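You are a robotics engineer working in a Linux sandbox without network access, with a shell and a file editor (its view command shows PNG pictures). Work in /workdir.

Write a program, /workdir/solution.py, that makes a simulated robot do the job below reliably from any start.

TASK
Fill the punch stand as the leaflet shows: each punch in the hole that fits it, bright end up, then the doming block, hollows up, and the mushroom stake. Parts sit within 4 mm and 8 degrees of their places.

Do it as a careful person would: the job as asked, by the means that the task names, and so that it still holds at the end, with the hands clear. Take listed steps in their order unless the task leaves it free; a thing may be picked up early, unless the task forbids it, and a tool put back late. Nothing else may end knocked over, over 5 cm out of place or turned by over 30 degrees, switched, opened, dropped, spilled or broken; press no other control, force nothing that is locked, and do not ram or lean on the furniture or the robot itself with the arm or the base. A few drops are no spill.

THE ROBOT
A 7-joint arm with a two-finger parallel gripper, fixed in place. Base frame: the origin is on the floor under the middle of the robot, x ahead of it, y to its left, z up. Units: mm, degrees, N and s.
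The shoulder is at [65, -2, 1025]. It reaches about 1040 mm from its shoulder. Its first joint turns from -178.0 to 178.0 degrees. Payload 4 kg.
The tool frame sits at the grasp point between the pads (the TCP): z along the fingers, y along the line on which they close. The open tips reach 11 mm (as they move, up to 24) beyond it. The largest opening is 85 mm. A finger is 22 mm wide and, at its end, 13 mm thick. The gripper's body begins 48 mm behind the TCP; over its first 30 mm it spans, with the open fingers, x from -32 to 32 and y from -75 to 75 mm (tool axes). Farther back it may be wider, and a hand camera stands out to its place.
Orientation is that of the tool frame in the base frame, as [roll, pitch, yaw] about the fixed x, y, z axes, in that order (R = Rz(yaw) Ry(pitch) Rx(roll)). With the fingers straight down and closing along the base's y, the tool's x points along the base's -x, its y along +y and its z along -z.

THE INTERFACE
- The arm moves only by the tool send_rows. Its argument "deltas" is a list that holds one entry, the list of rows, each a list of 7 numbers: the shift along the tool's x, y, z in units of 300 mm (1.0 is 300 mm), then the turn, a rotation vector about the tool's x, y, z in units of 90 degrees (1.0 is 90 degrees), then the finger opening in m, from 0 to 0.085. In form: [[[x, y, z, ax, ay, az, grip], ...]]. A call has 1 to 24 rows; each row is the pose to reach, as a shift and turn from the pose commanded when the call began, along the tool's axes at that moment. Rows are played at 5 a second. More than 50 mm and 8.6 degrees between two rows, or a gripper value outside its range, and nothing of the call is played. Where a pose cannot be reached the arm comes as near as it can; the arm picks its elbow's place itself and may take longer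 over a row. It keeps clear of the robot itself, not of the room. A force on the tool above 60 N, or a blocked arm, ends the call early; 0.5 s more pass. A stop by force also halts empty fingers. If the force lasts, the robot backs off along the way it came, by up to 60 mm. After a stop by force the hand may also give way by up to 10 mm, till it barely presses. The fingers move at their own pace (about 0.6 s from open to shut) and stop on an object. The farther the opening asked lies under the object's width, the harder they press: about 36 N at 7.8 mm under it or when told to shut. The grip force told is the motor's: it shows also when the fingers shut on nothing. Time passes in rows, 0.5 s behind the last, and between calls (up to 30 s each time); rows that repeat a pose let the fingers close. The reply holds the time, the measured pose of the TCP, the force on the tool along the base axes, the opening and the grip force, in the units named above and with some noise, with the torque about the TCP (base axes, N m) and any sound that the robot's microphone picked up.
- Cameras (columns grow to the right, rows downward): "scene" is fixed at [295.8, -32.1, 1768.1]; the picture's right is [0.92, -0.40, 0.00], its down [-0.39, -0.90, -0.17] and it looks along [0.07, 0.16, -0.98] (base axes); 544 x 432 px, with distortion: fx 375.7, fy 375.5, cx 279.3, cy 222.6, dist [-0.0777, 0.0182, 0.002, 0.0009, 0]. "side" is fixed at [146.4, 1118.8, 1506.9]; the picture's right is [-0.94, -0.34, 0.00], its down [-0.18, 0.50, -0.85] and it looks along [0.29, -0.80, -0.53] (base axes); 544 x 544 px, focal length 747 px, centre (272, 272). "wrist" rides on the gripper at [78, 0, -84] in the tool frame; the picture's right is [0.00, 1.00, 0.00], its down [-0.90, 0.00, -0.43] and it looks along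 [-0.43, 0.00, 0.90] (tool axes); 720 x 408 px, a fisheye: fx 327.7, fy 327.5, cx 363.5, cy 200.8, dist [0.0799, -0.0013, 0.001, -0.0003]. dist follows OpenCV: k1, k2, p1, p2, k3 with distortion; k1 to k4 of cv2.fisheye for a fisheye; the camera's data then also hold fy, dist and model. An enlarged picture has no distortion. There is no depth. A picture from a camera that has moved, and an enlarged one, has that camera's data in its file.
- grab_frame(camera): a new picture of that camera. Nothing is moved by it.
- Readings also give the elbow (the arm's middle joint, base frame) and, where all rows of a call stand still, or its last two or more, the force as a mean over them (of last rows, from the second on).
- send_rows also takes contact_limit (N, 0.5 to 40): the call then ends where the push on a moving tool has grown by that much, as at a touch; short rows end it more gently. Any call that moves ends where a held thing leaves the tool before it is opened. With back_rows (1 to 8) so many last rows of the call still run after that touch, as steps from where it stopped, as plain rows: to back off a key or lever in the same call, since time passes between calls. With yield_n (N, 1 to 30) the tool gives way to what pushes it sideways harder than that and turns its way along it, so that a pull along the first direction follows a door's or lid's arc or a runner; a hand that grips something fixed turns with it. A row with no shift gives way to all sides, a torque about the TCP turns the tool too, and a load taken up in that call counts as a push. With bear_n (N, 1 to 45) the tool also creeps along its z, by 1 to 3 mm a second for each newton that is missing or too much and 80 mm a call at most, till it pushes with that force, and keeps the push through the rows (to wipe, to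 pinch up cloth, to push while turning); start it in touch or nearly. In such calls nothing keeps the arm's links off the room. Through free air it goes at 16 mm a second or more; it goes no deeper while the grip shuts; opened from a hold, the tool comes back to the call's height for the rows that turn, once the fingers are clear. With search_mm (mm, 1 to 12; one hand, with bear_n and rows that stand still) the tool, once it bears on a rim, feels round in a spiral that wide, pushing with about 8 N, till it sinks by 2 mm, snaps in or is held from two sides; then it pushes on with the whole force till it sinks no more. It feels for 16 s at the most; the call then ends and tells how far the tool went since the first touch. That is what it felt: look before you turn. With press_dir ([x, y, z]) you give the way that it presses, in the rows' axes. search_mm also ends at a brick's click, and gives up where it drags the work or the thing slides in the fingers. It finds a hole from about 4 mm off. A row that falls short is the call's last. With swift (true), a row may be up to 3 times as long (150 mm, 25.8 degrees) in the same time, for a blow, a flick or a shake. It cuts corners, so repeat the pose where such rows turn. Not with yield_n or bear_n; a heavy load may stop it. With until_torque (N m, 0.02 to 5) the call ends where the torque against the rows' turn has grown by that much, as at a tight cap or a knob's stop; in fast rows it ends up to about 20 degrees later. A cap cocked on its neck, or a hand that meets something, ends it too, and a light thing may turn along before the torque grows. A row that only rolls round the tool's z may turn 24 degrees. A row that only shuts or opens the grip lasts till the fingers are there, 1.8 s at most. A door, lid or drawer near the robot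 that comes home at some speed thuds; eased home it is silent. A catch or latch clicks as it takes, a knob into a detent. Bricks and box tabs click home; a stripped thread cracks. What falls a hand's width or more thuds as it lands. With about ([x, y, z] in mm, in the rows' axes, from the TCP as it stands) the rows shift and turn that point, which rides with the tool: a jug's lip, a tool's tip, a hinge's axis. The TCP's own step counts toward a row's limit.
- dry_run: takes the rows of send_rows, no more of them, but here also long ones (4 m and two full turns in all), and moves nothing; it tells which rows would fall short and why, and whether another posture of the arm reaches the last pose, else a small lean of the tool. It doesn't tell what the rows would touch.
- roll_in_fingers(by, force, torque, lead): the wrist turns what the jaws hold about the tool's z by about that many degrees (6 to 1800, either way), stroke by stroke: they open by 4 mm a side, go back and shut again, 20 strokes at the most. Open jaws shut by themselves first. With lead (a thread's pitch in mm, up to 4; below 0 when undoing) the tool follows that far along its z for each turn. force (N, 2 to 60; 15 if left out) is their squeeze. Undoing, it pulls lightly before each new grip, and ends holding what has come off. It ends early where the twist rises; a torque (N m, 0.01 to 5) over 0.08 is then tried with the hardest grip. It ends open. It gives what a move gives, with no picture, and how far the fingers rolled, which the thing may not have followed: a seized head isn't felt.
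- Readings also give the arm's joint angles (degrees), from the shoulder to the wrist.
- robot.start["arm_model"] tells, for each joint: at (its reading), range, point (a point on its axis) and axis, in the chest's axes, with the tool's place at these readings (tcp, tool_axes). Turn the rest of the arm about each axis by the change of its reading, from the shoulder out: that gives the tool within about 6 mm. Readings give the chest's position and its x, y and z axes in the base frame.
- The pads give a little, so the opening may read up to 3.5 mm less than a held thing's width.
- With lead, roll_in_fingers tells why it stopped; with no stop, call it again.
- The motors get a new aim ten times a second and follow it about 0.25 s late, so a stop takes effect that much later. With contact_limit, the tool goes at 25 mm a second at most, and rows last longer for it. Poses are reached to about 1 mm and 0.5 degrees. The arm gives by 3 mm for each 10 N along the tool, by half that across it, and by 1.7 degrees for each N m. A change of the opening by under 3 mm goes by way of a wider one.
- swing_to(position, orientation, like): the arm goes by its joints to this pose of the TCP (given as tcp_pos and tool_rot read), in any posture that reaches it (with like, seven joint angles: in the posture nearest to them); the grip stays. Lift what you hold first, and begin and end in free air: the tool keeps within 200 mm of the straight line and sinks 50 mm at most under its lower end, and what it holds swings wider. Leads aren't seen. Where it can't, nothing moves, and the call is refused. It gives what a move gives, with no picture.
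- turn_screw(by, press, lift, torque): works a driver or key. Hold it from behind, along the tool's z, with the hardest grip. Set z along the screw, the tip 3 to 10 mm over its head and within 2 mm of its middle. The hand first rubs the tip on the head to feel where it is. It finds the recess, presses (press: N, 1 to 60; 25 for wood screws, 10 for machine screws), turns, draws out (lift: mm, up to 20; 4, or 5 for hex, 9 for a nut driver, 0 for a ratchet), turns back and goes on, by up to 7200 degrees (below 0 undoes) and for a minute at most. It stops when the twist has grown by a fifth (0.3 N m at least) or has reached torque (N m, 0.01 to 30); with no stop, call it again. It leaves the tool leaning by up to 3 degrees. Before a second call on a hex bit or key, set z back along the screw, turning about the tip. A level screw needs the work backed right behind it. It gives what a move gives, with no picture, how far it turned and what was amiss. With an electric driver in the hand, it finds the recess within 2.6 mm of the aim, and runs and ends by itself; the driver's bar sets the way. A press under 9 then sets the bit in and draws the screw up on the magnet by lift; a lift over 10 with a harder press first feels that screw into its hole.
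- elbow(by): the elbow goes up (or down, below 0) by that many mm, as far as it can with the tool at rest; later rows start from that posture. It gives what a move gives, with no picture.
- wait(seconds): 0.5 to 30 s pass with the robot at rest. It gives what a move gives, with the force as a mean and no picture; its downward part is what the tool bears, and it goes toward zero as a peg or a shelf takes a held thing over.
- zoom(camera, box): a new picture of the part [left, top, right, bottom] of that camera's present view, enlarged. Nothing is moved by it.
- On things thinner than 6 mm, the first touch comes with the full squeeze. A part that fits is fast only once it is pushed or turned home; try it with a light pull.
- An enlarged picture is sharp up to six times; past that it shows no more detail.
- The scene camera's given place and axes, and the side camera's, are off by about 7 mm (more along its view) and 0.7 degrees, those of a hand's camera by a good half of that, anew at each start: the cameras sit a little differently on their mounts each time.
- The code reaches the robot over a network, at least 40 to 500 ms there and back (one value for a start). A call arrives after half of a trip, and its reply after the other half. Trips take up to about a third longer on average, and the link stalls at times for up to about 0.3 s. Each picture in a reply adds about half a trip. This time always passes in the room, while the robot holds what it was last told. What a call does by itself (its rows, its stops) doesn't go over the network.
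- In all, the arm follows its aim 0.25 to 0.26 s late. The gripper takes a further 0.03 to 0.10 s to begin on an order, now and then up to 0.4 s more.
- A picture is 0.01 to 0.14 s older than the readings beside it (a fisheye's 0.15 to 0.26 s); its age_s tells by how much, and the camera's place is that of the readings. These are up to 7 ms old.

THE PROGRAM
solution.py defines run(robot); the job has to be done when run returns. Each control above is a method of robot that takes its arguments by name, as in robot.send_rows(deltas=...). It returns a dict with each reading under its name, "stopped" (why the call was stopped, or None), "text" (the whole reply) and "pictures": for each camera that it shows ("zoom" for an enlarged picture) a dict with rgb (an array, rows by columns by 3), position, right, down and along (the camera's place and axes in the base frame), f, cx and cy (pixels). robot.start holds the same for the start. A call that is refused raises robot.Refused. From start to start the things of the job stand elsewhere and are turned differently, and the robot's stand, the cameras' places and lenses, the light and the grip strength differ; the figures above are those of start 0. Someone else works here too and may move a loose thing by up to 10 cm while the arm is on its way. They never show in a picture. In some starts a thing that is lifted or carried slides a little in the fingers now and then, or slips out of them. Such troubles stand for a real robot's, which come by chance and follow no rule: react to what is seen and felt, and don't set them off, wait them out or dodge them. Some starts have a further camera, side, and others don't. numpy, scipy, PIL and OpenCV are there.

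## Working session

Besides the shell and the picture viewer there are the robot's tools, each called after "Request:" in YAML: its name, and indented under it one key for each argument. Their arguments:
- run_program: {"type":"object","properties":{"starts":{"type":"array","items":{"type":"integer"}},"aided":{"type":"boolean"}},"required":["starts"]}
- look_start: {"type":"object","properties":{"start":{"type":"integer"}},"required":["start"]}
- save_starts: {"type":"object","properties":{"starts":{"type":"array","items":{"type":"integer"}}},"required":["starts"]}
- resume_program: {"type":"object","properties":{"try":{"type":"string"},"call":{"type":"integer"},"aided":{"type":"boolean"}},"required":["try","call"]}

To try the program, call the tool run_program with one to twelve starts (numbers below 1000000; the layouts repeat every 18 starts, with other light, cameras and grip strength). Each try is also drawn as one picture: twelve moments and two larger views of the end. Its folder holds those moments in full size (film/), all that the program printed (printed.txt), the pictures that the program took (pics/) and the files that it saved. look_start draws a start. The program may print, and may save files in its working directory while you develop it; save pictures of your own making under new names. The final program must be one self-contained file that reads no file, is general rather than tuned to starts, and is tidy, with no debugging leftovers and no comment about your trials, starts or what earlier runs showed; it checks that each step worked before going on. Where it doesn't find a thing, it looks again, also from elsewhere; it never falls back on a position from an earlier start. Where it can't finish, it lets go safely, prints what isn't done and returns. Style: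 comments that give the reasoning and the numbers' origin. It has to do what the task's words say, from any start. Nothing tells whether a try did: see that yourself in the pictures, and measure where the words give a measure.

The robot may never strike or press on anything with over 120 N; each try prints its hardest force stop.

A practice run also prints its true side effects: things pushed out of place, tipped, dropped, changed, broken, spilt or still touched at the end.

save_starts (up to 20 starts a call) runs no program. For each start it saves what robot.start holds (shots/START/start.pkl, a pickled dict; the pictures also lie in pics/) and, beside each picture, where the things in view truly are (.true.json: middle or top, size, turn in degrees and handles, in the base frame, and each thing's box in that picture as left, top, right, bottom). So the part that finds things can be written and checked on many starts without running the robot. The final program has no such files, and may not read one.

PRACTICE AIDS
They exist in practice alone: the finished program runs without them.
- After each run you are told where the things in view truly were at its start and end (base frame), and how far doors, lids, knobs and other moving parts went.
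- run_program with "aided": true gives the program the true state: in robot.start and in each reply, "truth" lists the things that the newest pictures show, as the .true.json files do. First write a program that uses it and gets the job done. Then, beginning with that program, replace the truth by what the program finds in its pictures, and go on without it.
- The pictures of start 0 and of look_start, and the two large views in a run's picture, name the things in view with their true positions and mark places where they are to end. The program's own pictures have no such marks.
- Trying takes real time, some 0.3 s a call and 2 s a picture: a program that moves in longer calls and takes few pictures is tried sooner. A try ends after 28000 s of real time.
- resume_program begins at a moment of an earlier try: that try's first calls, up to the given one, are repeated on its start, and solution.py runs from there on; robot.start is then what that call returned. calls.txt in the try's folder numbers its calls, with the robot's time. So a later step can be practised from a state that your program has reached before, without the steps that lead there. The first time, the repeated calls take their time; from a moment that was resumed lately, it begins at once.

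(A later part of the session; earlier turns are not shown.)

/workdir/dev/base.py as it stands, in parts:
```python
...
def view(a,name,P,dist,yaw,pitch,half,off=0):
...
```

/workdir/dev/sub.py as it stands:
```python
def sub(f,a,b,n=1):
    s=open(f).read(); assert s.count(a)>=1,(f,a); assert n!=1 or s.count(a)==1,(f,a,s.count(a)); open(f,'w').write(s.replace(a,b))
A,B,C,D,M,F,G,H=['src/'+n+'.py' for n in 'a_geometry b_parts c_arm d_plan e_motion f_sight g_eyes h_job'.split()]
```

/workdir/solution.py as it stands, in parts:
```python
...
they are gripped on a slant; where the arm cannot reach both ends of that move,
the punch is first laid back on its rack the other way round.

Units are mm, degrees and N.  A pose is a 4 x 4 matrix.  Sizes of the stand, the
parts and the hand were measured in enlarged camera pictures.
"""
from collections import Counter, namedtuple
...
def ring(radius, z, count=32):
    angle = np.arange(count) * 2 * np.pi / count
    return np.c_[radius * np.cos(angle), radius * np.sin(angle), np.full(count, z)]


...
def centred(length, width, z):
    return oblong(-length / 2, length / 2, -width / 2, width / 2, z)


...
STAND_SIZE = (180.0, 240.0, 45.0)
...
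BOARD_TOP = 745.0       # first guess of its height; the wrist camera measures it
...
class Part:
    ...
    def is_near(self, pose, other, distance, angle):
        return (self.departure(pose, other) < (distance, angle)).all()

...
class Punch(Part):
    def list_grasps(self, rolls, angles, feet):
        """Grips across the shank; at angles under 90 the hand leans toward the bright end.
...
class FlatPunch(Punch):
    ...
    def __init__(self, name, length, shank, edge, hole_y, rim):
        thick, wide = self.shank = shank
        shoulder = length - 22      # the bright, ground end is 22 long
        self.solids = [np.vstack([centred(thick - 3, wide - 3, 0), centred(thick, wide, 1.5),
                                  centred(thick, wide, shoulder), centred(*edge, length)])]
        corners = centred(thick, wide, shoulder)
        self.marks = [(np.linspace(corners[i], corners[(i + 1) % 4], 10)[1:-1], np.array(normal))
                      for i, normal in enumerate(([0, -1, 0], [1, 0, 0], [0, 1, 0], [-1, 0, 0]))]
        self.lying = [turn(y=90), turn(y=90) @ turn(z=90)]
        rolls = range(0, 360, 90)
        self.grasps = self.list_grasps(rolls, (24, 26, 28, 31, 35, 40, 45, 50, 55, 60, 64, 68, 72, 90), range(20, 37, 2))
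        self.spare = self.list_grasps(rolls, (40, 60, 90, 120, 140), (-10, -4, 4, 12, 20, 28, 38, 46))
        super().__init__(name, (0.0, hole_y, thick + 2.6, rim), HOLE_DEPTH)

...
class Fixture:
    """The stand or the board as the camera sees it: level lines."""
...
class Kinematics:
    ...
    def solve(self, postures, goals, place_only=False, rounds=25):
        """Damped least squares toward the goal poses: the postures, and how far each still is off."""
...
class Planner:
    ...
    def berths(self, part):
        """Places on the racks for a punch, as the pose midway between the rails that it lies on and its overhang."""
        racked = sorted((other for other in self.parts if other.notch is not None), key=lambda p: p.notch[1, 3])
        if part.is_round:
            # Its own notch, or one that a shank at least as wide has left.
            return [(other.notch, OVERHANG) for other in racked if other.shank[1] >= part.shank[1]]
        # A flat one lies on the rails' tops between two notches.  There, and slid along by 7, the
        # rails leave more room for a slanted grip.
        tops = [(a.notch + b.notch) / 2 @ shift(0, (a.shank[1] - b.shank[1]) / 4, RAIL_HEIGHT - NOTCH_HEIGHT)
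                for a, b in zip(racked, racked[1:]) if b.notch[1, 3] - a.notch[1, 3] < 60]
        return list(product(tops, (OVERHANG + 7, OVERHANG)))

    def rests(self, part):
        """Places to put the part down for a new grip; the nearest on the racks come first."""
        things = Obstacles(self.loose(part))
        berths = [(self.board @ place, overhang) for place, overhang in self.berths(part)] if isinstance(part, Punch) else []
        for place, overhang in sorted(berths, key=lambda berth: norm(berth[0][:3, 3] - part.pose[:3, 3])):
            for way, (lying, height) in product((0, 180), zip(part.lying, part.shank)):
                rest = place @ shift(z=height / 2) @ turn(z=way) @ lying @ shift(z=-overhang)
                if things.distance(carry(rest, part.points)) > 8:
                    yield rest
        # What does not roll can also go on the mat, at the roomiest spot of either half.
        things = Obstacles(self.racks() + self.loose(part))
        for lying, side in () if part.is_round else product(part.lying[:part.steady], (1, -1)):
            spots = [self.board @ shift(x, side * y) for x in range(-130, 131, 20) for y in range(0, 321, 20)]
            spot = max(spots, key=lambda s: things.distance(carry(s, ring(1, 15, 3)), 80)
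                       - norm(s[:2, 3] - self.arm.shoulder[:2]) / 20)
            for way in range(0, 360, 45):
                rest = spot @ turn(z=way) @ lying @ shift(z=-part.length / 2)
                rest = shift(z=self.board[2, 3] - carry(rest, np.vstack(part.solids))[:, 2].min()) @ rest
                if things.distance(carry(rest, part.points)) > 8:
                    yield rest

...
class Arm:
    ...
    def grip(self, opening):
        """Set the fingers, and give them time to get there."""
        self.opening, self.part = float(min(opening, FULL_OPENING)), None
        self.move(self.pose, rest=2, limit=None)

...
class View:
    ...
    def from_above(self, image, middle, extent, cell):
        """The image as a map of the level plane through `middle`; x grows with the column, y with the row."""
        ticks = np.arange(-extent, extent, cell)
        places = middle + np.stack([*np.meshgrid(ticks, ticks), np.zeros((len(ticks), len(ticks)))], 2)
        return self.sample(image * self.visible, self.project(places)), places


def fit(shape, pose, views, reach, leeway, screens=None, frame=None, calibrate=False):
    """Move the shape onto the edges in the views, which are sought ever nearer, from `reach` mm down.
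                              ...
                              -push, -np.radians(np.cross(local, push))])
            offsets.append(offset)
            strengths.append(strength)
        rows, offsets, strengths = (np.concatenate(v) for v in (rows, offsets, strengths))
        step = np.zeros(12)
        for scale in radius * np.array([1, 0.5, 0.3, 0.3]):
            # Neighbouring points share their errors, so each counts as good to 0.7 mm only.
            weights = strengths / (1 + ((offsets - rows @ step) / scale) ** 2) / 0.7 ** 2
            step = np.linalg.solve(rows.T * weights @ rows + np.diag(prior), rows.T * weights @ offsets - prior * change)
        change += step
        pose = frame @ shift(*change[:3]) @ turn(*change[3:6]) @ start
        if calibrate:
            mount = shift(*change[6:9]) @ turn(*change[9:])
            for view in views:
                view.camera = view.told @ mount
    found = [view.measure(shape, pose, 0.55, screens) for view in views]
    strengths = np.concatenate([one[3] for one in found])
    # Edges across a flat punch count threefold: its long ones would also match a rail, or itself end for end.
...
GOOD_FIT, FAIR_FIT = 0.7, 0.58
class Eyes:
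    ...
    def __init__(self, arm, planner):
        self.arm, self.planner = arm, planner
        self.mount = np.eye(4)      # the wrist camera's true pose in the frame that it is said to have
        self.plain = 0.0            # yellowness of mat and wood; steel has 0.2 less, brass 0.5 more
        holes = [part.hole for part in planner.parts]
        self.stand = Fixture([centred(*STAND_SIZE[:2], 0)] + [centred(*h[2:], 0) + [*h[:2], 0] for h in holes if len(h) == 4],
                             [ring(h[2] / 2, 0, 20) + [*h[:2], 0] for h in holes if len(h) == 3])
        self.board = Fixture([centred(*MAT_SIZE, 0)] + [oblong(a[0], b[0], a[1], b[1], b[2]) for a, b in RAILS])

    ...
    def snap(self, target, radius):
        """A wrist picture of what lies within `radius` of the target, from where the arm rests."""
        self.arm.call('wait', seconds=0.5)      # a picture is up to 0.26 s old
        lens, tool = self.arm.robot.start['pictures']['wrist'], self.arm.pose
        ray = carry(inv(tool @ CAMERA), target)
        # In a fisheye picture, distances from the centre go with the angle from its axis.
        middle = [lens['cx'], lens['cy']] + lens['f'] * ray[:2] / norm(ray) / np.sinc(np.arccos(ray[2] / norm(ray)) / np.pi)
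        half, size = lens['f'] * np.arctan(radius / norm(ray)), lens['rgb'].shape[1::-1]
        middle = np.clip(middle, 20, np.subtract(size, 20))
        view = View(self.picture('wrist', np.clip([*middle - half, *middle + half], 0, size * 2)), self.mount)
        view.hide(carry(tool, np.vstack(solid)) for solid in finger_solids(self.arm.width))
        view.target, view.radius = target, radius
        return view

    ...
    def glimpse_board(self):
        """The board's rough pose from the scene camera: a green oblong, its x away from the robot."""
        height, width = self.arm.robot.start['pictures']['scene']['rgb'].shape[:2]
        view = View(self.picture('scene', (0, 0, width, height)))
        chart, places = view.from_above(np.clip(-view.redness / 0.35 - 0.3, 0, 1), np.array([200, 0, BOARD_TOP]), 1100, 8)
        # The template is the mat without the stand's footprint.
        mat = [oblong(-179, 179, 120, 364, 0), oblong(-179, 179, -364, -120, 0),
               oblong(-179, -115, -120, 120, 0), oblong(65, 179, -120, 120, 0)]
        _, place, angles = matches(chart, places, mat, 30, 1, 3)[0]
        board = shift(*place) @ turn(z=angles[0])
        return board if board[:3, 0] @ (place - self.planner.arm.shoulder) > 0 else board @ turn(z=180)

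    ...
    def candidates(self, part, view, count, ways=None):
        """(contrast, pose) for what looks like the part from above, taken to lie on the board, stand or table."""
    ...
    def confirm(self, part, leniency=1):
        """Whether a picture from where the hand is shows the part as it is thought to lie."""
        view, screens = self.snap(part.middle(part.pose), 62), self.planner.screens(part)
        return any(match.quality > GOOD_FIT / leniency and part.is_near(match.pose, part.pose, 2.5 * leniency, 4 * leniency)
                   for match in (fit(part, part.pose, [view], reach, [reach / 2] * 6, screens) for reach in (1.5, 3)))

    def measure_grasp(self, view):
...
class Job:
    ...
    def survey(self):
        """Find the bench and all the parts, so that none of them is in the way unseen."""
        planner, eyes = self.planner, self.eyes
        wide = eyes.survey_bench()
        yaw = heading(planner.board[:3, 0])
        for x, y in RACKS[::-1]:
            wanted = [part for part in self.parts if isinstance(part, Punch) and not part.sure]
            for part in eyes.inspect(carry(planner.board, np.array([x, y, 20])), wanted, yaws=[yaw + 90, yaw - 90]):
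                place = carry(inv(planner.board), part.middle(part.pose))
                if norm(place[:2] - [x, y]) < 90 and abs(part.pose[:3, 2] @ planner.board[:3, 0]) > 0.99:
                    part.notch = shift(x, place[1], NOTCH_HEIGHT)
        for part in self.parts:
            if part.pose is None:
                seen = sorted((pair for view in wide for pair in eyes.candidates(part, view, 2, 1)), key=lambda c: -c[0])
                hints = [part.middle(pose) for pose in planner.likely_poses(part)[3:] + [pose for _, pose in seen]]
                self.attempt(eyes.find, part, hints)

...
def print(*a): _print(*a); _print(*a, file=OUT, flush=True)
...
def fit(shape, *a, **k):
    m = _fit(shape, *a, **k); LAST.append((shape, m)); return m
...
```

```bash
cd /workdir && export OMP_NUM_THREADS=1 OPENBLAS_NUM_THREADS=1 && python3 - <<'E'
exec(open('dev/sub.py').read())
sub(A,"""the punch is first laid back on its rack the other way round.

Units are mm, degrees and N.  A pose is a 4 x 4 matrix.  Sizes of the stand, the
parts and the hand were measured in enlarged camera pictures.
""","""the part is first put down on a rest (a rack or the mat) for a better grip.

Units are mm, degrees and N.  A pose is a 4 x 4 matrix.  The sizes of the board,
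the stand and the parts are measurements of the things themselves; those of the
hand come from the gripper's data and its pictures.
""")
sub(B,"""        self.grasps = self.list_grasps(rolls, (24, 26, 28, 31, 35, 40, 45, 50, 55, 60, 64, 68, 72, 90), range(20, 37, 2))
""","""        self.grasps = self.list_grasps(rolls, (24, 26, 28, 31, *range(35, 61, 5), 64, 68, 72, 90), range(20, 37, 2))
""")
sub(D,"""        berths = [(self.board @ place, overhang) for place, overhang in self.berths(part)] if isinstance(part, Punch) else []
""","""        berths = [(self.board @ place, overhang) for place, overhang in self.berths(part)]
""")
sub(D,'''        racked = sorted((other for other in self.parts if other.notch is not None), key=lambda p: p.notch[1, 3])
''','''        if not isinstance(part, Punch):
            return []
        racked = sorted((other for other in self.parts if other.notch is not None), key=lambda p: p.notch[1, 3])
''')
sub(F,"""            step = np.linalg.solve(rows.T * weights @ rows + np.diag(prior), rows.T * weights @ offsets - prior * change)
""","""            weighted = rows.T * weights
            step = np.linalg.solve(weighted @ rows + np.diag(prior), weighted @ offsets - prior * change)
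""")
sub(G,"""        self.stand = Fixture([centred(*STAND_SIZE[:2], 0)] + [centred(*h[2:], 0) + [*h[:2], 0] for h in holes if len(h) == 4],
                             [ring(h[2] / 2, 0, 20) + [*h[:2], 0] for h in holes if len(h) == 3])
""","""        slots = [centred(*hole[2:], 0) + [*hole[:2], 0] for hole in holes if len(hole) == 4]
        bores = [ring(hole[2] / 2, 0, 20) + [*hole[:2], 0] for hole in holes if len(hole) == 3]
        self.stand = Fixture([centred(*STAND_SIZE[:2], 0)] + slots, bores)
""")
sub(G,"""        middle = [lens['cx'], lens['cy']] + lens['f'] * ray[:2] / norm(ray) / np.sinc(np.arccos(ray[2] / norm(ray)) / np.pi)
""","""        angle = np.arccos(ray[2] / norm(ray))
        middle = [lens['cx'], lens['cy']] + lens['f'] * ray[:2] / norm(ray) / np.sinc(angle / np.pi)
""")
sub(G,"""        chart, places = view.from_above(np.clip(-view.redness / 0.35 - 0.3, 0, 1), np.array([200, 0, BOARD_TOP]), 1100, 8)
""","""        green = np.clip(-view.redness / 0.35 - 0.3, 0, 1)
        chart, places = view.from_above(green, np.array([200, 0, BOARD_TOP]), 1100, 8)
""")
sub(G,"""        return any(match.quality > GOOD_FIT / leniency and part.is_near(match.pose, part.pose, 2.5 * leniency, 4 * leniency)
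                   for match in (fit(part, part.pose, [view], reach, [reach / 2] * 6, screens) for reach in (1.5, 3)))
""","""        fits = (fit(part, part.pose, [view], reach, [reach / 2] * 6, screens) for reach in (1.5, 3))
        return any(part.is_near(match.pose, part.pose, 2.5 * leniency, 4 * leniency)
                   for match in fits if match.quality > GOOD_FIT / leniency)
""")
sub(H,"""                seen = sorted((pair for view in wide for pair in eyes.candidates(part, view, 2, 1)), key=lambda c: -c[0])
""","""                seen = [pair for view in wide for pair in eyes.candidates(part, view, 2, 1)]
                seen.sort(key=lambda pair: -pair[0])
""")
E
cat src/*.py > solution.py; awk 'length>120 {print FNR": "length}' solution.py; grep -n -B3 '^# -----' solution.py | cut -c1-100
python3 - <<'E'
import ast,re
s=open('/workdir/solution.py').read(); t=ast.parse(s)
names=set()
for n in ast.walk(t):
    if isinstance(n,(ast.FunctionDef,ast.ClassDef)): names.add(n.name)
    if isinstance(n,ast.Name) and isinstance(n.ctx,ast.Store): names.add(n.id)
    if isinstance(n,ast.Attribute) and isinstance(n.ctx,ast.Store): names.add(n.attr)
    if isinstance(n,ast.arg): names.add(n.arg)
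    if isinstance(n,ast.alias): names.add(n.asname or n.name)
loads=set(n.id for n in ast.walk(t) if isinstance(n,ast.Name) and isinstance(n.ctx,ast.Load))|set(n.attr for n in ast.walk(t) if isinstance(n,ast.Attribute) and isinstance(n.ctx,ast.Load))
print(sorted(names-loads))
for f in ast.walk(t):
    if isinstance(f,ast.FunctionDef):
        st={n.id for n in ast.walk(f) if isinstance(n,ast.Name) and isinstance(n.ctx,ast.Store)}|{a.arg for a in f.args.args}
        ld={n.id for n in ast.walk(f) if isinstance(n,ast.Name) and isinstance(n.ctx,ast.Load)}
        if st-ld-{'_','self'}: print(f.name,st-ld-{'_','self'})
E
```

```text
37-MISHAPS = (Setback, ValueError, cv2.error)
38-
39-
40:# ---------------------------------------------------------------- geometry
--
96-    return low + c * (high - low)
97-
98-
99:# ---------------------------------------------------------------- the hand
--
132-    return np.vstack(fingers + [palm, socket, camera, module, wrist] + flange)
133-
134-
135:# ---------------------------------------------------------------- the things
--
375-        return (np.maximum(near.max(1), 0) < np.minimum(far.min(1), 1)).any(0)
376-
377-
378:# ---------------------------------------------------------------- the arm
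--
475-        return first[good], last[good], strain[good]
476-
477-
478:# ---------------------------------------------------------------- planning
--
795-        return sorted(near, key=lambda p: (not is_free_without(p), gaps[p])) if is_free_without(
796-
797-
798:# ---------------------------------------------------------------- moving
--
895-            self.swing(posture, halvings - 1)
896-
897-
898:# ---------------------------------------------------------------- pictures
--
1075-    return found
1076-
1077-
1078:# ---------------------------------------------------------------- finding things
--
1316-            best = max(fits, key=lambda m: m.score - min(30, 3 * part.departure(expected, m.pos
1317-        # Seen end on, a slim punch shows too little; it is then taken to sit as it was gripped
1318-        return arm.grasp._replace(pose=inv(best.pose) @ tool) if best.quality > FAIR_FIT else a
1319:# ---------------------------------------------------------------- the job
['_', 'run']
```

```bash
cd /workdir && printf '\n\n' >> src/g_eyes.py && cat src/*.py > solution.py && python3 -c "import solution" && grep -n -B3 '^# ---.* the job' solution.py | cut -c1-80; tail -c 200 solution.py; rm -rf __pycache__; md5sum solution.py; cp solution.py bak/final_a.py
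```

```text
1318-        return arm.grasp._replace(pose=inv(best.pose) @ tool) if best.quali
1319-
1320-
1321:# ---------------------------------------------------------------- the job
    print(f'Stopped: {why}')
    missing = [part.name for part in job.parts if not job.planner.is_seated(part)]
    print('Not in place: ' + ', '.join(missing) if missing else 'The stand is filled.')
3819bd63f1c3197486dd96a4beb0a58b  solution.py
```

Request:
run_program:
  starts: [20004,31419,47027,58206,69333,73150]

```text
start 20004: the program ran to its end; ended at 1102 s after 510 calls; force stops 0; side effects: none; picture: runs/013_start20004/film.png
truly, at the start (base frame, mm): medium doming punch middle [507.0, 528.0, 767.0], turned -90.0 degrees; narrow liner middle [494.0, 481.0, 763.0], turned 90.0 degrees; broad planisher middle [502.0, 433.0, 763.0], turned -90.0 degrees; tiny doming punch middle [503.0, 384.0, 764.0], turned -90.0 degrees; wide liner middle [502.0, 19.0, 765.0], turned -90.0 degrees; big doming punch middle [489.0, -31.0, 769.0], turned 90.0 degrees; slim planisher middle [500.0, -77.0, 762.0], turned -90.0 degrees; small doming punch middle [489.0, -126.0, 765.0], turned 90.0 degrees; doming block middle [630.0, 545.0, 758.0], turned -85.0 degrees; mushroom stake middle [647.0, -28.0, 791.0], turned -90.0 degrees; punch stand middle [527.0, 202.0, 767.0], turned -90.0 degrees
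truly, at the end (base frame, mm): medium doming punch middle [574.0, 178.0, 810.0], turned 22.0 degrees; narrow liner middle [527.0, 293.0, 806.0], turned -90.0 degrees; broad planisher middle [528.0, 128.0, 809.0], turned -90.0 degrees; tiny doming punch middle [574.0, 287.0, 806.0], turned -118.0 degrees; wide liner middle [527.0, 242.0, 809.0], turned -91.0 degrees; big doming punch middle [574.0, 118.0, 813.0], turned -41.0 degrees; slim planisher middle [527.0, 188.0, 806.0], turned -89.0 degrees; small doming punch middle [573.0, 234.0, 808.0], turned -21.0 degrees; doming block middle [477.0, 255.0, 793.0], turned -90.0 degrees; mushroom stake middle [478.0, 148.0, 806.0], turned -92.0 degrees; punch stand middle [527.0, 202.0, 767.0], turned -90.0 degrees; green work board middle [552.0, 202.0, 749.0], turned -90.0 degrees
The stand is filled.

start 31419: the program ran to its end; ended at 1211 s after 485 calls; force stops 0; side effects: none; picture: runs/013_start31419/film.png
truly, at the start (base frame, mm): medium doming punch middle [457.0, 378.0, 767.0], turned -90.0 degrees; narrow liner middle [444.0, 331.0, 763.0], turned 90.0 degrees; broad planisher middle [452.0, 283.0, 763.0], turned -90.0 degrees; tiny doming punch middle [453.0, 234.0, 764.0], turned -90.0 degrees; wide liner middle [452.0, -131.0, 765.0], turned -90.0 degrees; big doming punch middle [439.0, -181.0, 769.0], turned 90.0 degrees; slim planisher middle [450.0, -227.0, 762.0], turned -90.0 degrees; small doming punch middle [439.0, -276.0, 765.0], turned 90.0 degrees; doming block middle [598.0, 318.0, 758.0], turned 83.0 degrees; mushroom stake middle [597.0, -178.0, 791.0], turned -90.0 degrees; punch stand middle [477.0, 52.0, 767.0], turned -90.0 degrees; green work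 board middle [502.0, 52.0, 749.0], turned -90.0 degrees
truly, at the end (base frame, mm): medium doming punch middle [524.0, 27.0, 810.0], turned 0.0 degrees; narrow liner middle [478.0, 143.0, 806.0], turned -90.0 degrees; broad planisher middle [478.0, -23.0, 809.0], turned -90.0 degrees; tiny doming punch middle [524.0, 137.0, 806.0], turned -138.0 degrees; wide liner middle [477.0, 93.0, 809.0], turned -90.0 degrees; big doming punch middle [525.0, -33.0, 813.0], turned -41.0 degrees; slim planisher middle [478.0, 37.0, 806.0], turned -90.0 degrees; small doming punch middle [524.0, 84.0, 808.0], turned -47.0 degrees; doming block middle [427.0, 104.0, 793.0], turned -90.0 degrees; mushroom stake middle [428.0, -3.0, 806.0], turned -90.0 degrees; punch stand middle [477.0, 52.0, 767.0], turned -90.0 degrees; green work board middle [502.0, 52.0, 749.0], turned -90.0 degrees
doming block: it slipped out of the fingers
The stand is filled.

start 47027: the program ran to its end; ended at 995 s after 427 calls; force stops 0; side effects: none; picture: runs/013_start47027/film.png
truly, at the start (base frame, mm): medium doming punch middle [457.0, 577.0, 767.0], turned -90.0 degrees; narrow liner middle [445.0, 531.0, 763.0], turned 90.0 degrees; broad planisher middle [452.0, 483.0, 763.0], turned -90.0 degrees; tiny doming punch middle [453.0, 434.0, 764.0], turned -90.0 degrees; wide liner middle [452.0, 69.0, 765.0], turned -90.0 degrees; big doming punch middle [439.0, 19.0, 769.0], turned 90.0 degrees; slim planisher middle [450.0, -27.0, 762.0], turned -90.0 degrees; small doming punch middle [439.0, -76.0, 765.0], turned 90.0 degrees; doming block middle [551.0, 444.0, 758.0], turned 138.0 degrees; mushroom stake middle [597.0, 22.0, 791.0], turned -90.0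 degrees
truly, at the end (base frame, mm): medium doming punch middle [523.0, 227.0, 810.0], turned 42.0 degrees; narrow liner middle [477.0, 342.0, 806.0], turned -90.0 degrees; broad planisher middle [477.0, 177.0, 809.0], turned -90.0 degrees; tiny doming punch middle [524.0, 337.0, 806.0], turned -119.0 degrees; wide liner middle [478.0, 291.0, 809.0], turned -90.0 degrees; big doming punch middle [524.0, 167.0, 813.0], turned -40.0 degrees; slim planisher middle [478.0, 237.0, 806.0], turned -90.0 degrees; small doming punch middle [524.0, 283.0, 808.0], turned 19.0 degrees; doming block middle [427.0, 304.0, 793.0], turned -90.0 degrees; mushroom stake middle [428.0, 197.0, 806.0], turned -91.0 degrees; punch stand middle [477.0, 252.0, 767.0], turned -90.0 degrees; green work board middle [502.0, 252.0, 749.0], turned -90.0 degrees; leaflet middle [828.0, 244.0, 863.0], turned -89.0 degrees
The stand is filled.

start 58206: the program ran to its end; ended at 1097 s after 524 calls; force stops 0; side effects: none; picture: runs/013_start58206/film.png
truly, at the start (base frame, mm): medium doming punch middle [557.0, 427.0, 767.0], turned -90.0 degrees; narrow liner middle [545.0, 381.0, 763.0], turned 90.0 degrees; broad planisher middle [552.0, 333.0, 763.0], turned -90.0 degrees; tiny doming punch middle [553.0, 284.0, 764.0], turned -90.0 degrees; wide liner middle [552.0, -81.0, 765.0], turned -90.0 degrees; big doming punch middle [539.0, -131.0, 769.0], turned 90.0 degrees; slim planisher middle [550.0, -177.0, 762.0], turned -90.0 degrees; small doming punch middle [539.0, -226.0, 765.0], turned 90.0 degrees; doming block middle [658.0, 341.0, 758.0], turned -20.0 degrees; mushroom stake middle [697.0, -128.0, 791.0], turned -90.0 degrees; blue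 name plate middle [567.0, 605.0, 766.0], turned -90.0 degrees; red name plate middle [615.0, 605.0, 766.0], turned -90.0 degrees
truly, at the end (base frame, mm): medium doming punch middle [624.0, 77.0, 810.0], turned 1.0 degrees; narrow liner middle [577.0, 192.0, 806.0], turned -90.0 degrees; broad planisher middle [577.0, 28.0, 809.0], turned -90.0 degrees; tiny doming punch middle [624.0, 187.0, 806.0], turned -139.0 degrees; wide liner middle [578.0, 142.0, 809.0], turned -90.0 degrees; big doming punch middle [624.0, 17.0, 813.0], turned -41.0 degrees; slim planisher middle [578.0, 88.0, 806.0], turned -90.0 degrees; small doming punch middle [624.0, 134.0, 808.0], turned -41.0 degrees; doming block middle [527.0, 155.0, 793.0], turned -90.0 degrees; mushroom stake middle [527.0, 48.0, 806.0], turned -90.0 degrees; punch stand middle [577.0, 102.0, 767.0], turned -90.0 degrees; green work board middle [602.0, 102.0, 749.0], turned -90.0 degrees; leaflet middle [900.0, 91.0, 863.0], turned -90.0 degrees
The stand is filled.

start 69333: the program ran to its end; ended at 1136 s after 520 calls; force stops 0; side effects: none; picture: runs/013_start69333/film.png
truly, at the start (base frame, mm): medium doming punch middle [457.0, 428.0, 767.0], turned -90.0 degrees; narrow liner middle [444.0, 381.0, 763.0], turned 90.0 degrees; broad planisher middle [452.0, 333.0, 763.0], turned -90.0 degrees; tiny doming punch middle [453.0, 284.0, 764.0], turned -90.0 degrees; wide liner middle [452.0, -81.0, 765.0], turned -90.0 degrees; big doming punch middle [439.0, -131.0, 769.0], turned 90.0 degrees; slim planisher middle [450.0, -177.0, 762.0], turned -90.0 degrees; small doming punch middle [439.0, -226.0, 765.0], turned 90.0 degrees; doming block middle [537.0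, 273.0, 758.0], turned 3.0 degrees; mushroom stake middle [597.0, -128.0, 791.0], turned -90.0 degrees; blue name plate middle [467.0, 605.0, 766.0], turned -90.0 degrees; red name plate middle [515.0, 605.0, 766.0], turned -90.0 degrees; plate block middle [515.0, 605.0, 740.0], turned -90.0 degrees; yellow name plate middle [563.0, 605.0, 766.0], turned -90.0 degrees; punch stand middle [477.0, 102.0, 767.0], turned -90.0 degrees
truly, at the end (base frame, mm): medium doming punch middle [524.0, 78.0, 810.0], turned 2.0 degrees; narrow liner middle [477.0, 192.0, 806.0], turned -90.0 degrees; broad planisher middle [478.0, 27.0, 809.0], turned -90.0 degrees; tiny doming punch middle [524.0, 187.0, 806.0], turned -138.0 degrees; wide liner middle [477.0, 142.0, 809.0], turned -90.0 degrees; big doming punch middle [525.0, 17.0, 813.0], turned -40.0 degrees; slim planisher middle [478.0, 88.0, 806.0], turned -90.0 degrees; small doming punch middle [524.0, 135.0, 808.0], turned -41.0 degrees; doming block middle [427.0, 154.0, 793.0], turned -90.0 degrees; mushroom stake middle [428.0, 47.0, 806.0], turned -90.0 degrees; punch stand middle [477.0, 102.0, 767.0], turned -90.0 degrees; green work board middle [502.0, 102.0, 749.0], turned -90.0 degrees
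broad planisher: it slipped out of the fingers
doming block: it slipped out of the fingers
The stand is filled.

start 73150: the program ran to its end; ended at 1762 s after 709 calls; force stops 0; side effects: none; picture: runs/013_start73150/film.png
truly, at the start (base frame, mm): medium doming punch middle [507.0, 378.0, 767.0], turned -90.0 degrees; narrow liner middle [494.0, 331.0, 763.0], turned 90.0 degrees; broad planisher middle [502.0, 283.0, 763.0], turned -90.0 degrees; tiny doming punch middle [503.0, 234.0, 764.0], turned -90.0 degrees; wide liner middle [502.0, -131.0, 765.0], turned -90.0 degrees; big doming punch middle [489.0, -181.0, 769.0], turned 90.0 degrees; slim planisher middle [500.0, -227.0, 762.0], turned -90.0 degrees; small doming punch middle [489.0, -276.0, 765.0], turned 90.0 degrees; doming block middle [720.0, 343.0, 758.0], turned -94.0 degrees; mushroom stake middle [647.0, -178.0, 791.0], turned -90.0 degrees; punch stand middle [527.0, 52.0, 767.0], turned -90.0 degrees; green work board middle [552.0, 52.0, 749.0], turned -90.0 degrees
truly, at the end (base frame, mm): medium doming punch middle [574.0, 27.0, 810.0], turned 0.0 degrees; narrow liner middle [527.0, 143.0, 806.0], turned -90.0 degrees; broad planisher middle [528.0, -23.0, 809.0], turned -90.0 degrees; tiny doming punch middle [574.0, 138.0, 806.0], turned -139.0 degrees; wide liner middle [528.0, 93.0, 809.0], turned -90.0 degrees; big doming punch middle [575.0, -33.0, 813.0], turned -41.0 degrees; slim planisher middle [527.0, 38.0, 806.0], turned -90.0 degrees; small doming punch middle [574.0, 85.0, 808.0], turned -41.0 degrees; doming block middle [478.0, 104.0, 793.0], turned -90.0 degrees; mushroom stake middle [477.0, -3.0, 806.0], turned -90.0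 degrees; punch stand middle [527.0, 52.0, 767.0], turned -90.0 degrees; green work board middle [552.0, 52.0, 749.0], turned -90.0 degrees
broad planisher: it does not seem to lie as it did
broad planisher: the fingers did not get hold of it
The stand is filled.
```

```bash
cd /workdir && ls runs/013_start73150 runs/013_start73150/film; ls runs/013_start73150/pics | tail -6; cat > dev/endpics.py <<'E'
import sys,glob,os,cv2,numpy as np
tiles=[]
for d in sorted(sum([glob.glob(f'runs/{r}_start*') for r in sys.argv[1:]],[])):
    f=sorted(glob.glob(d+'/pics/*zoom*.png'),key=lambda p:int(os.path.basename(p).split('_')[0]))[-1]
    im=cv2.imread(f); h,w=im.shape[:2]; s=520/max(h,w); im=cv2.resize(im,None,fx=s,fy=s,interpolation=cv2.INTER_AREA)
    t=np.zeros((520,520,3),np.uint8); t[:im.shape[0],:im.shape[1]]=im; cv2.putText(t,d.split('start')[1],(5,22),0,.8,(0,255,255),2); tiles.append(t)
while len(tiles)%3: tiles.append(np.zeros_like(tiles[0]))
cv2.imwrite('/tmp/ends.png',np.vstack([np.hstack(tiles[i:i+3]) for i in range(0,len(tiles),3)]))
E
python3 dev/endpics.py 013
```

```text
runs/013_start73150:
calls.txt
film
film.png
pics
printed.txt
solution.py

runs/013_start73150/film:
00_0s.png
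01_30s.png
02_72s.png
03_128s.png
04_304s.png
05_406s.png
06_560s.png
07_702s.png
08_987s.png
09_1227s.png
10_1624s.png
11_1762s.png
751_zoom.json
751_zoom.png
755_zoom.json
755_zoom.png
759_zoom.json
759_zoom.png
```

View /tmp/ends.png

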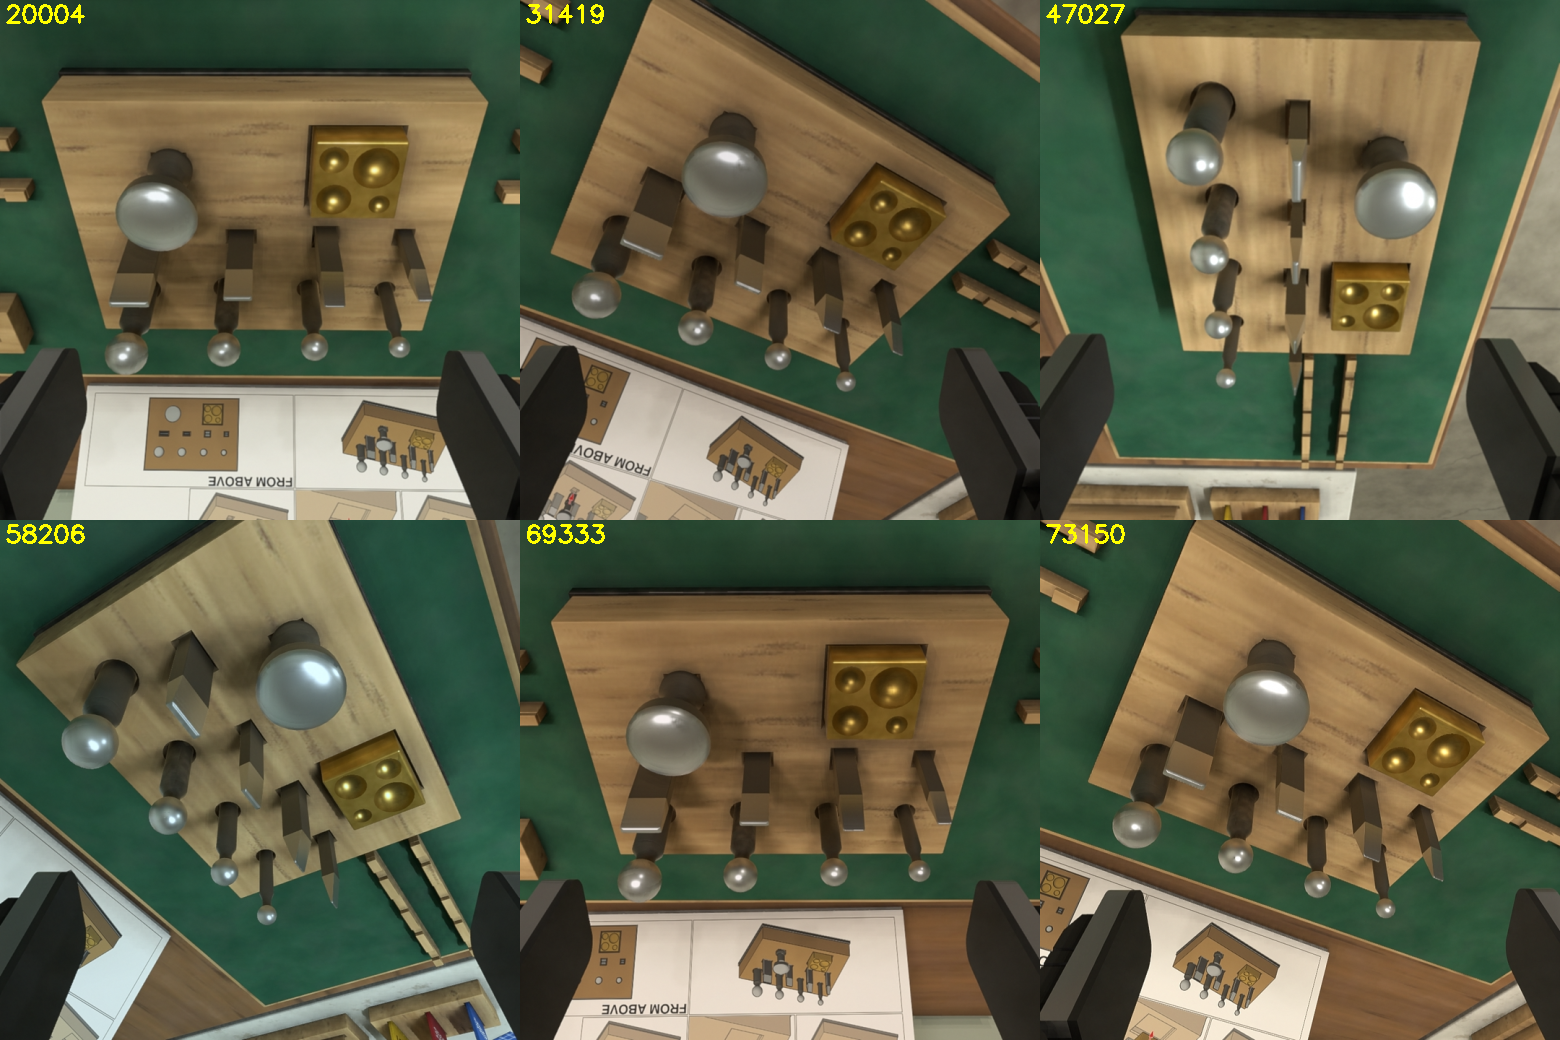

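```bash
cd /workdir && cat runs/013_start73150/printed.txt; head -5 runs/013_start73150/calls.txt | cut -c1-200; wc -l runs/013_start73150/calls.txt; ls runs/013_start73150/pics/*.png | wc -l; python3 - <<'E'
import re
L=open('/workdir/runs/013_start73150/calls.txt').read().split('\n')
print(len(L)); print('\n'.join(l[:160] for l in L[395:410]))
E
cat runs/013_start73150/pics/759_zoom.json | head -c 600
```

```text
broad planisher: it does not seem to lie as it did
broad planisher: the fingers did not get hold of it
The stand is filled.
1 2.6 s zoom
2 8.6 s swing_to
3 9.7 s wait
4 9.8 s zoom
5 15.4 s swing_to
709 runs/013_start73150/calls.txt
117
710
396 1103.7 s swing_to
397 1104.8 s wait
398 1104.9 s zoom
399 1108.3 s swing_to
400 1111.6 s swing_to
401 1114.8 s swing_to
402 1118.1 s swing_to
403 1119.2 s wait
404 1119.3 s zoom
405 1133.5 s swing_to
406 1136.8 s swing_to
407 1140.0 s swing_to
408 1141.3 s wait
409 1141.4 s zoom
410 1144.2 s swing_to
{"position": [353.1, -47.2, 1054.4], "right": [-0.5033, 0.8642, -0.0028], "down": [0.6586, 0.3856, 0.6462], "along": [0.5595, 0.3234, -0.7632], "f": 718.5, "cx": 361.3, "cy": 364.7, "age_s": 0.19}
```

```bash
cd /workdir && cat > dev/sheet.py <<'E'
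# contact sheet of a try's pictures: run folder, first index, last index
import sys,glob,os,cv2,numpy as np
d=sys.argv[1]; a,b=int(sys.argv[2]),int(sys.argv[3]); S=int(sys.argv[4]) if len(sys.argv)>4 else 200; N=1600//S
fs=sorted(glob.glob(d+'/pics/*zoom*.png'),key=lambda p:int(os.path.basename(p).split('_')[0]))
ts=[l.split()[1] for l in open(d+'/calls.txt') if 'zoom' in l]
tiles=[]
for i,f in list(enumerate(fs))[a:b]:
    im=cv2.imread(f); h,w=im.shape[:2]; s=S/max(h,w); im=cv2.resize(im,None,fx=s,fy=s,interpolation=cv2.INTER_AREA)
    t=np.zeros((S,S,3),np.uint8); t[:im.shape[0],:im.shape[1]]=im[:S,:S]; cv2.putText(t,f'{i} {float(ts[i]):.0f}s',(3,14),0,.5,(0,255,255),1); tiles.append(t)
while len(tiles)%N: tiles.append(np.zeros_like(tiles[0]))
cv2.imwrite('/tmp/sheet.png',np.vstack([np.hstack(tiles[i:i+N]) for i in range(0,len(tiles),N)])); print(len(fs),len(ts))
E
python3 dev/sheet.py runs/013_start73150 52 108
```

```text
114 114
```

View /tmp/sheet.png

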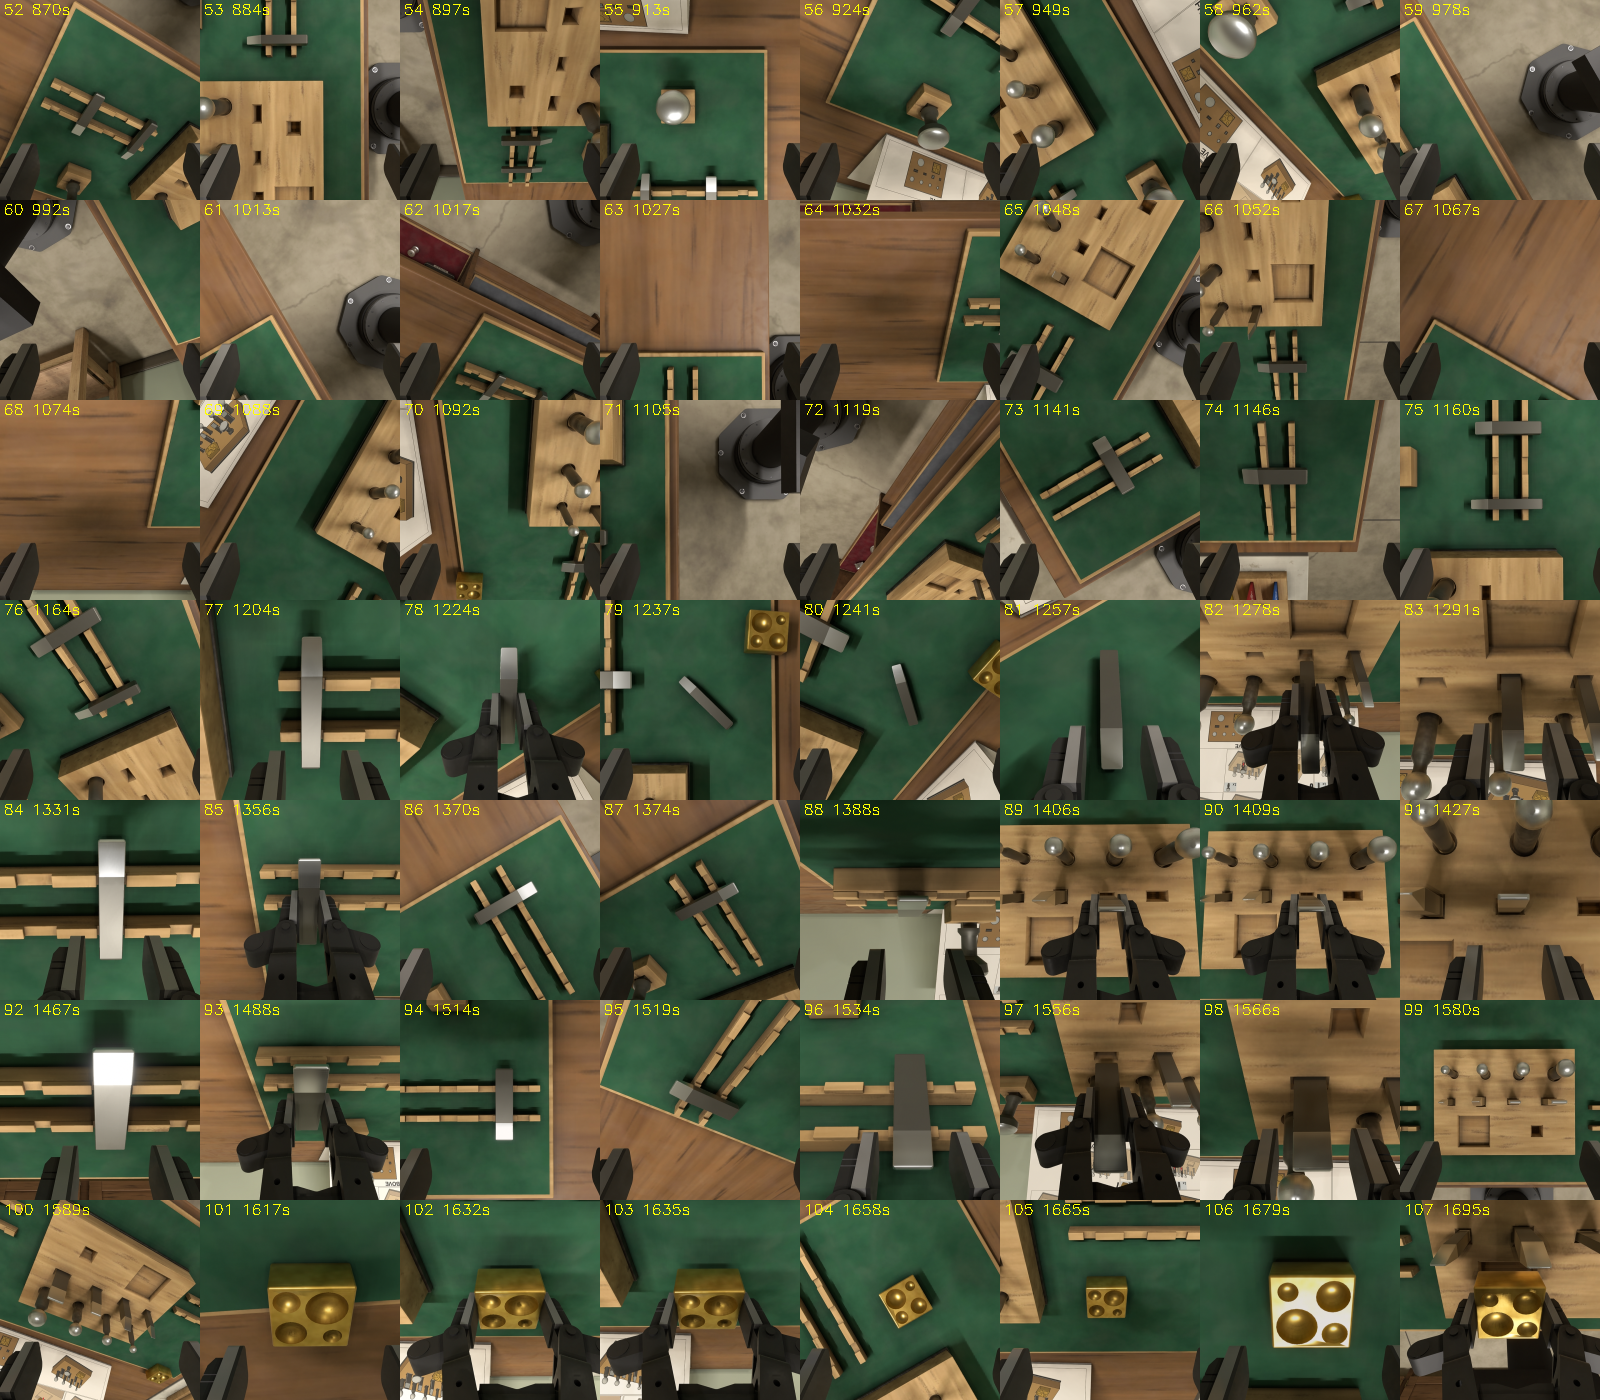

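```bash
cd /workdir && python3 dev/sheet.py runs/013_start73150 0 56
```

```text
114 114
```

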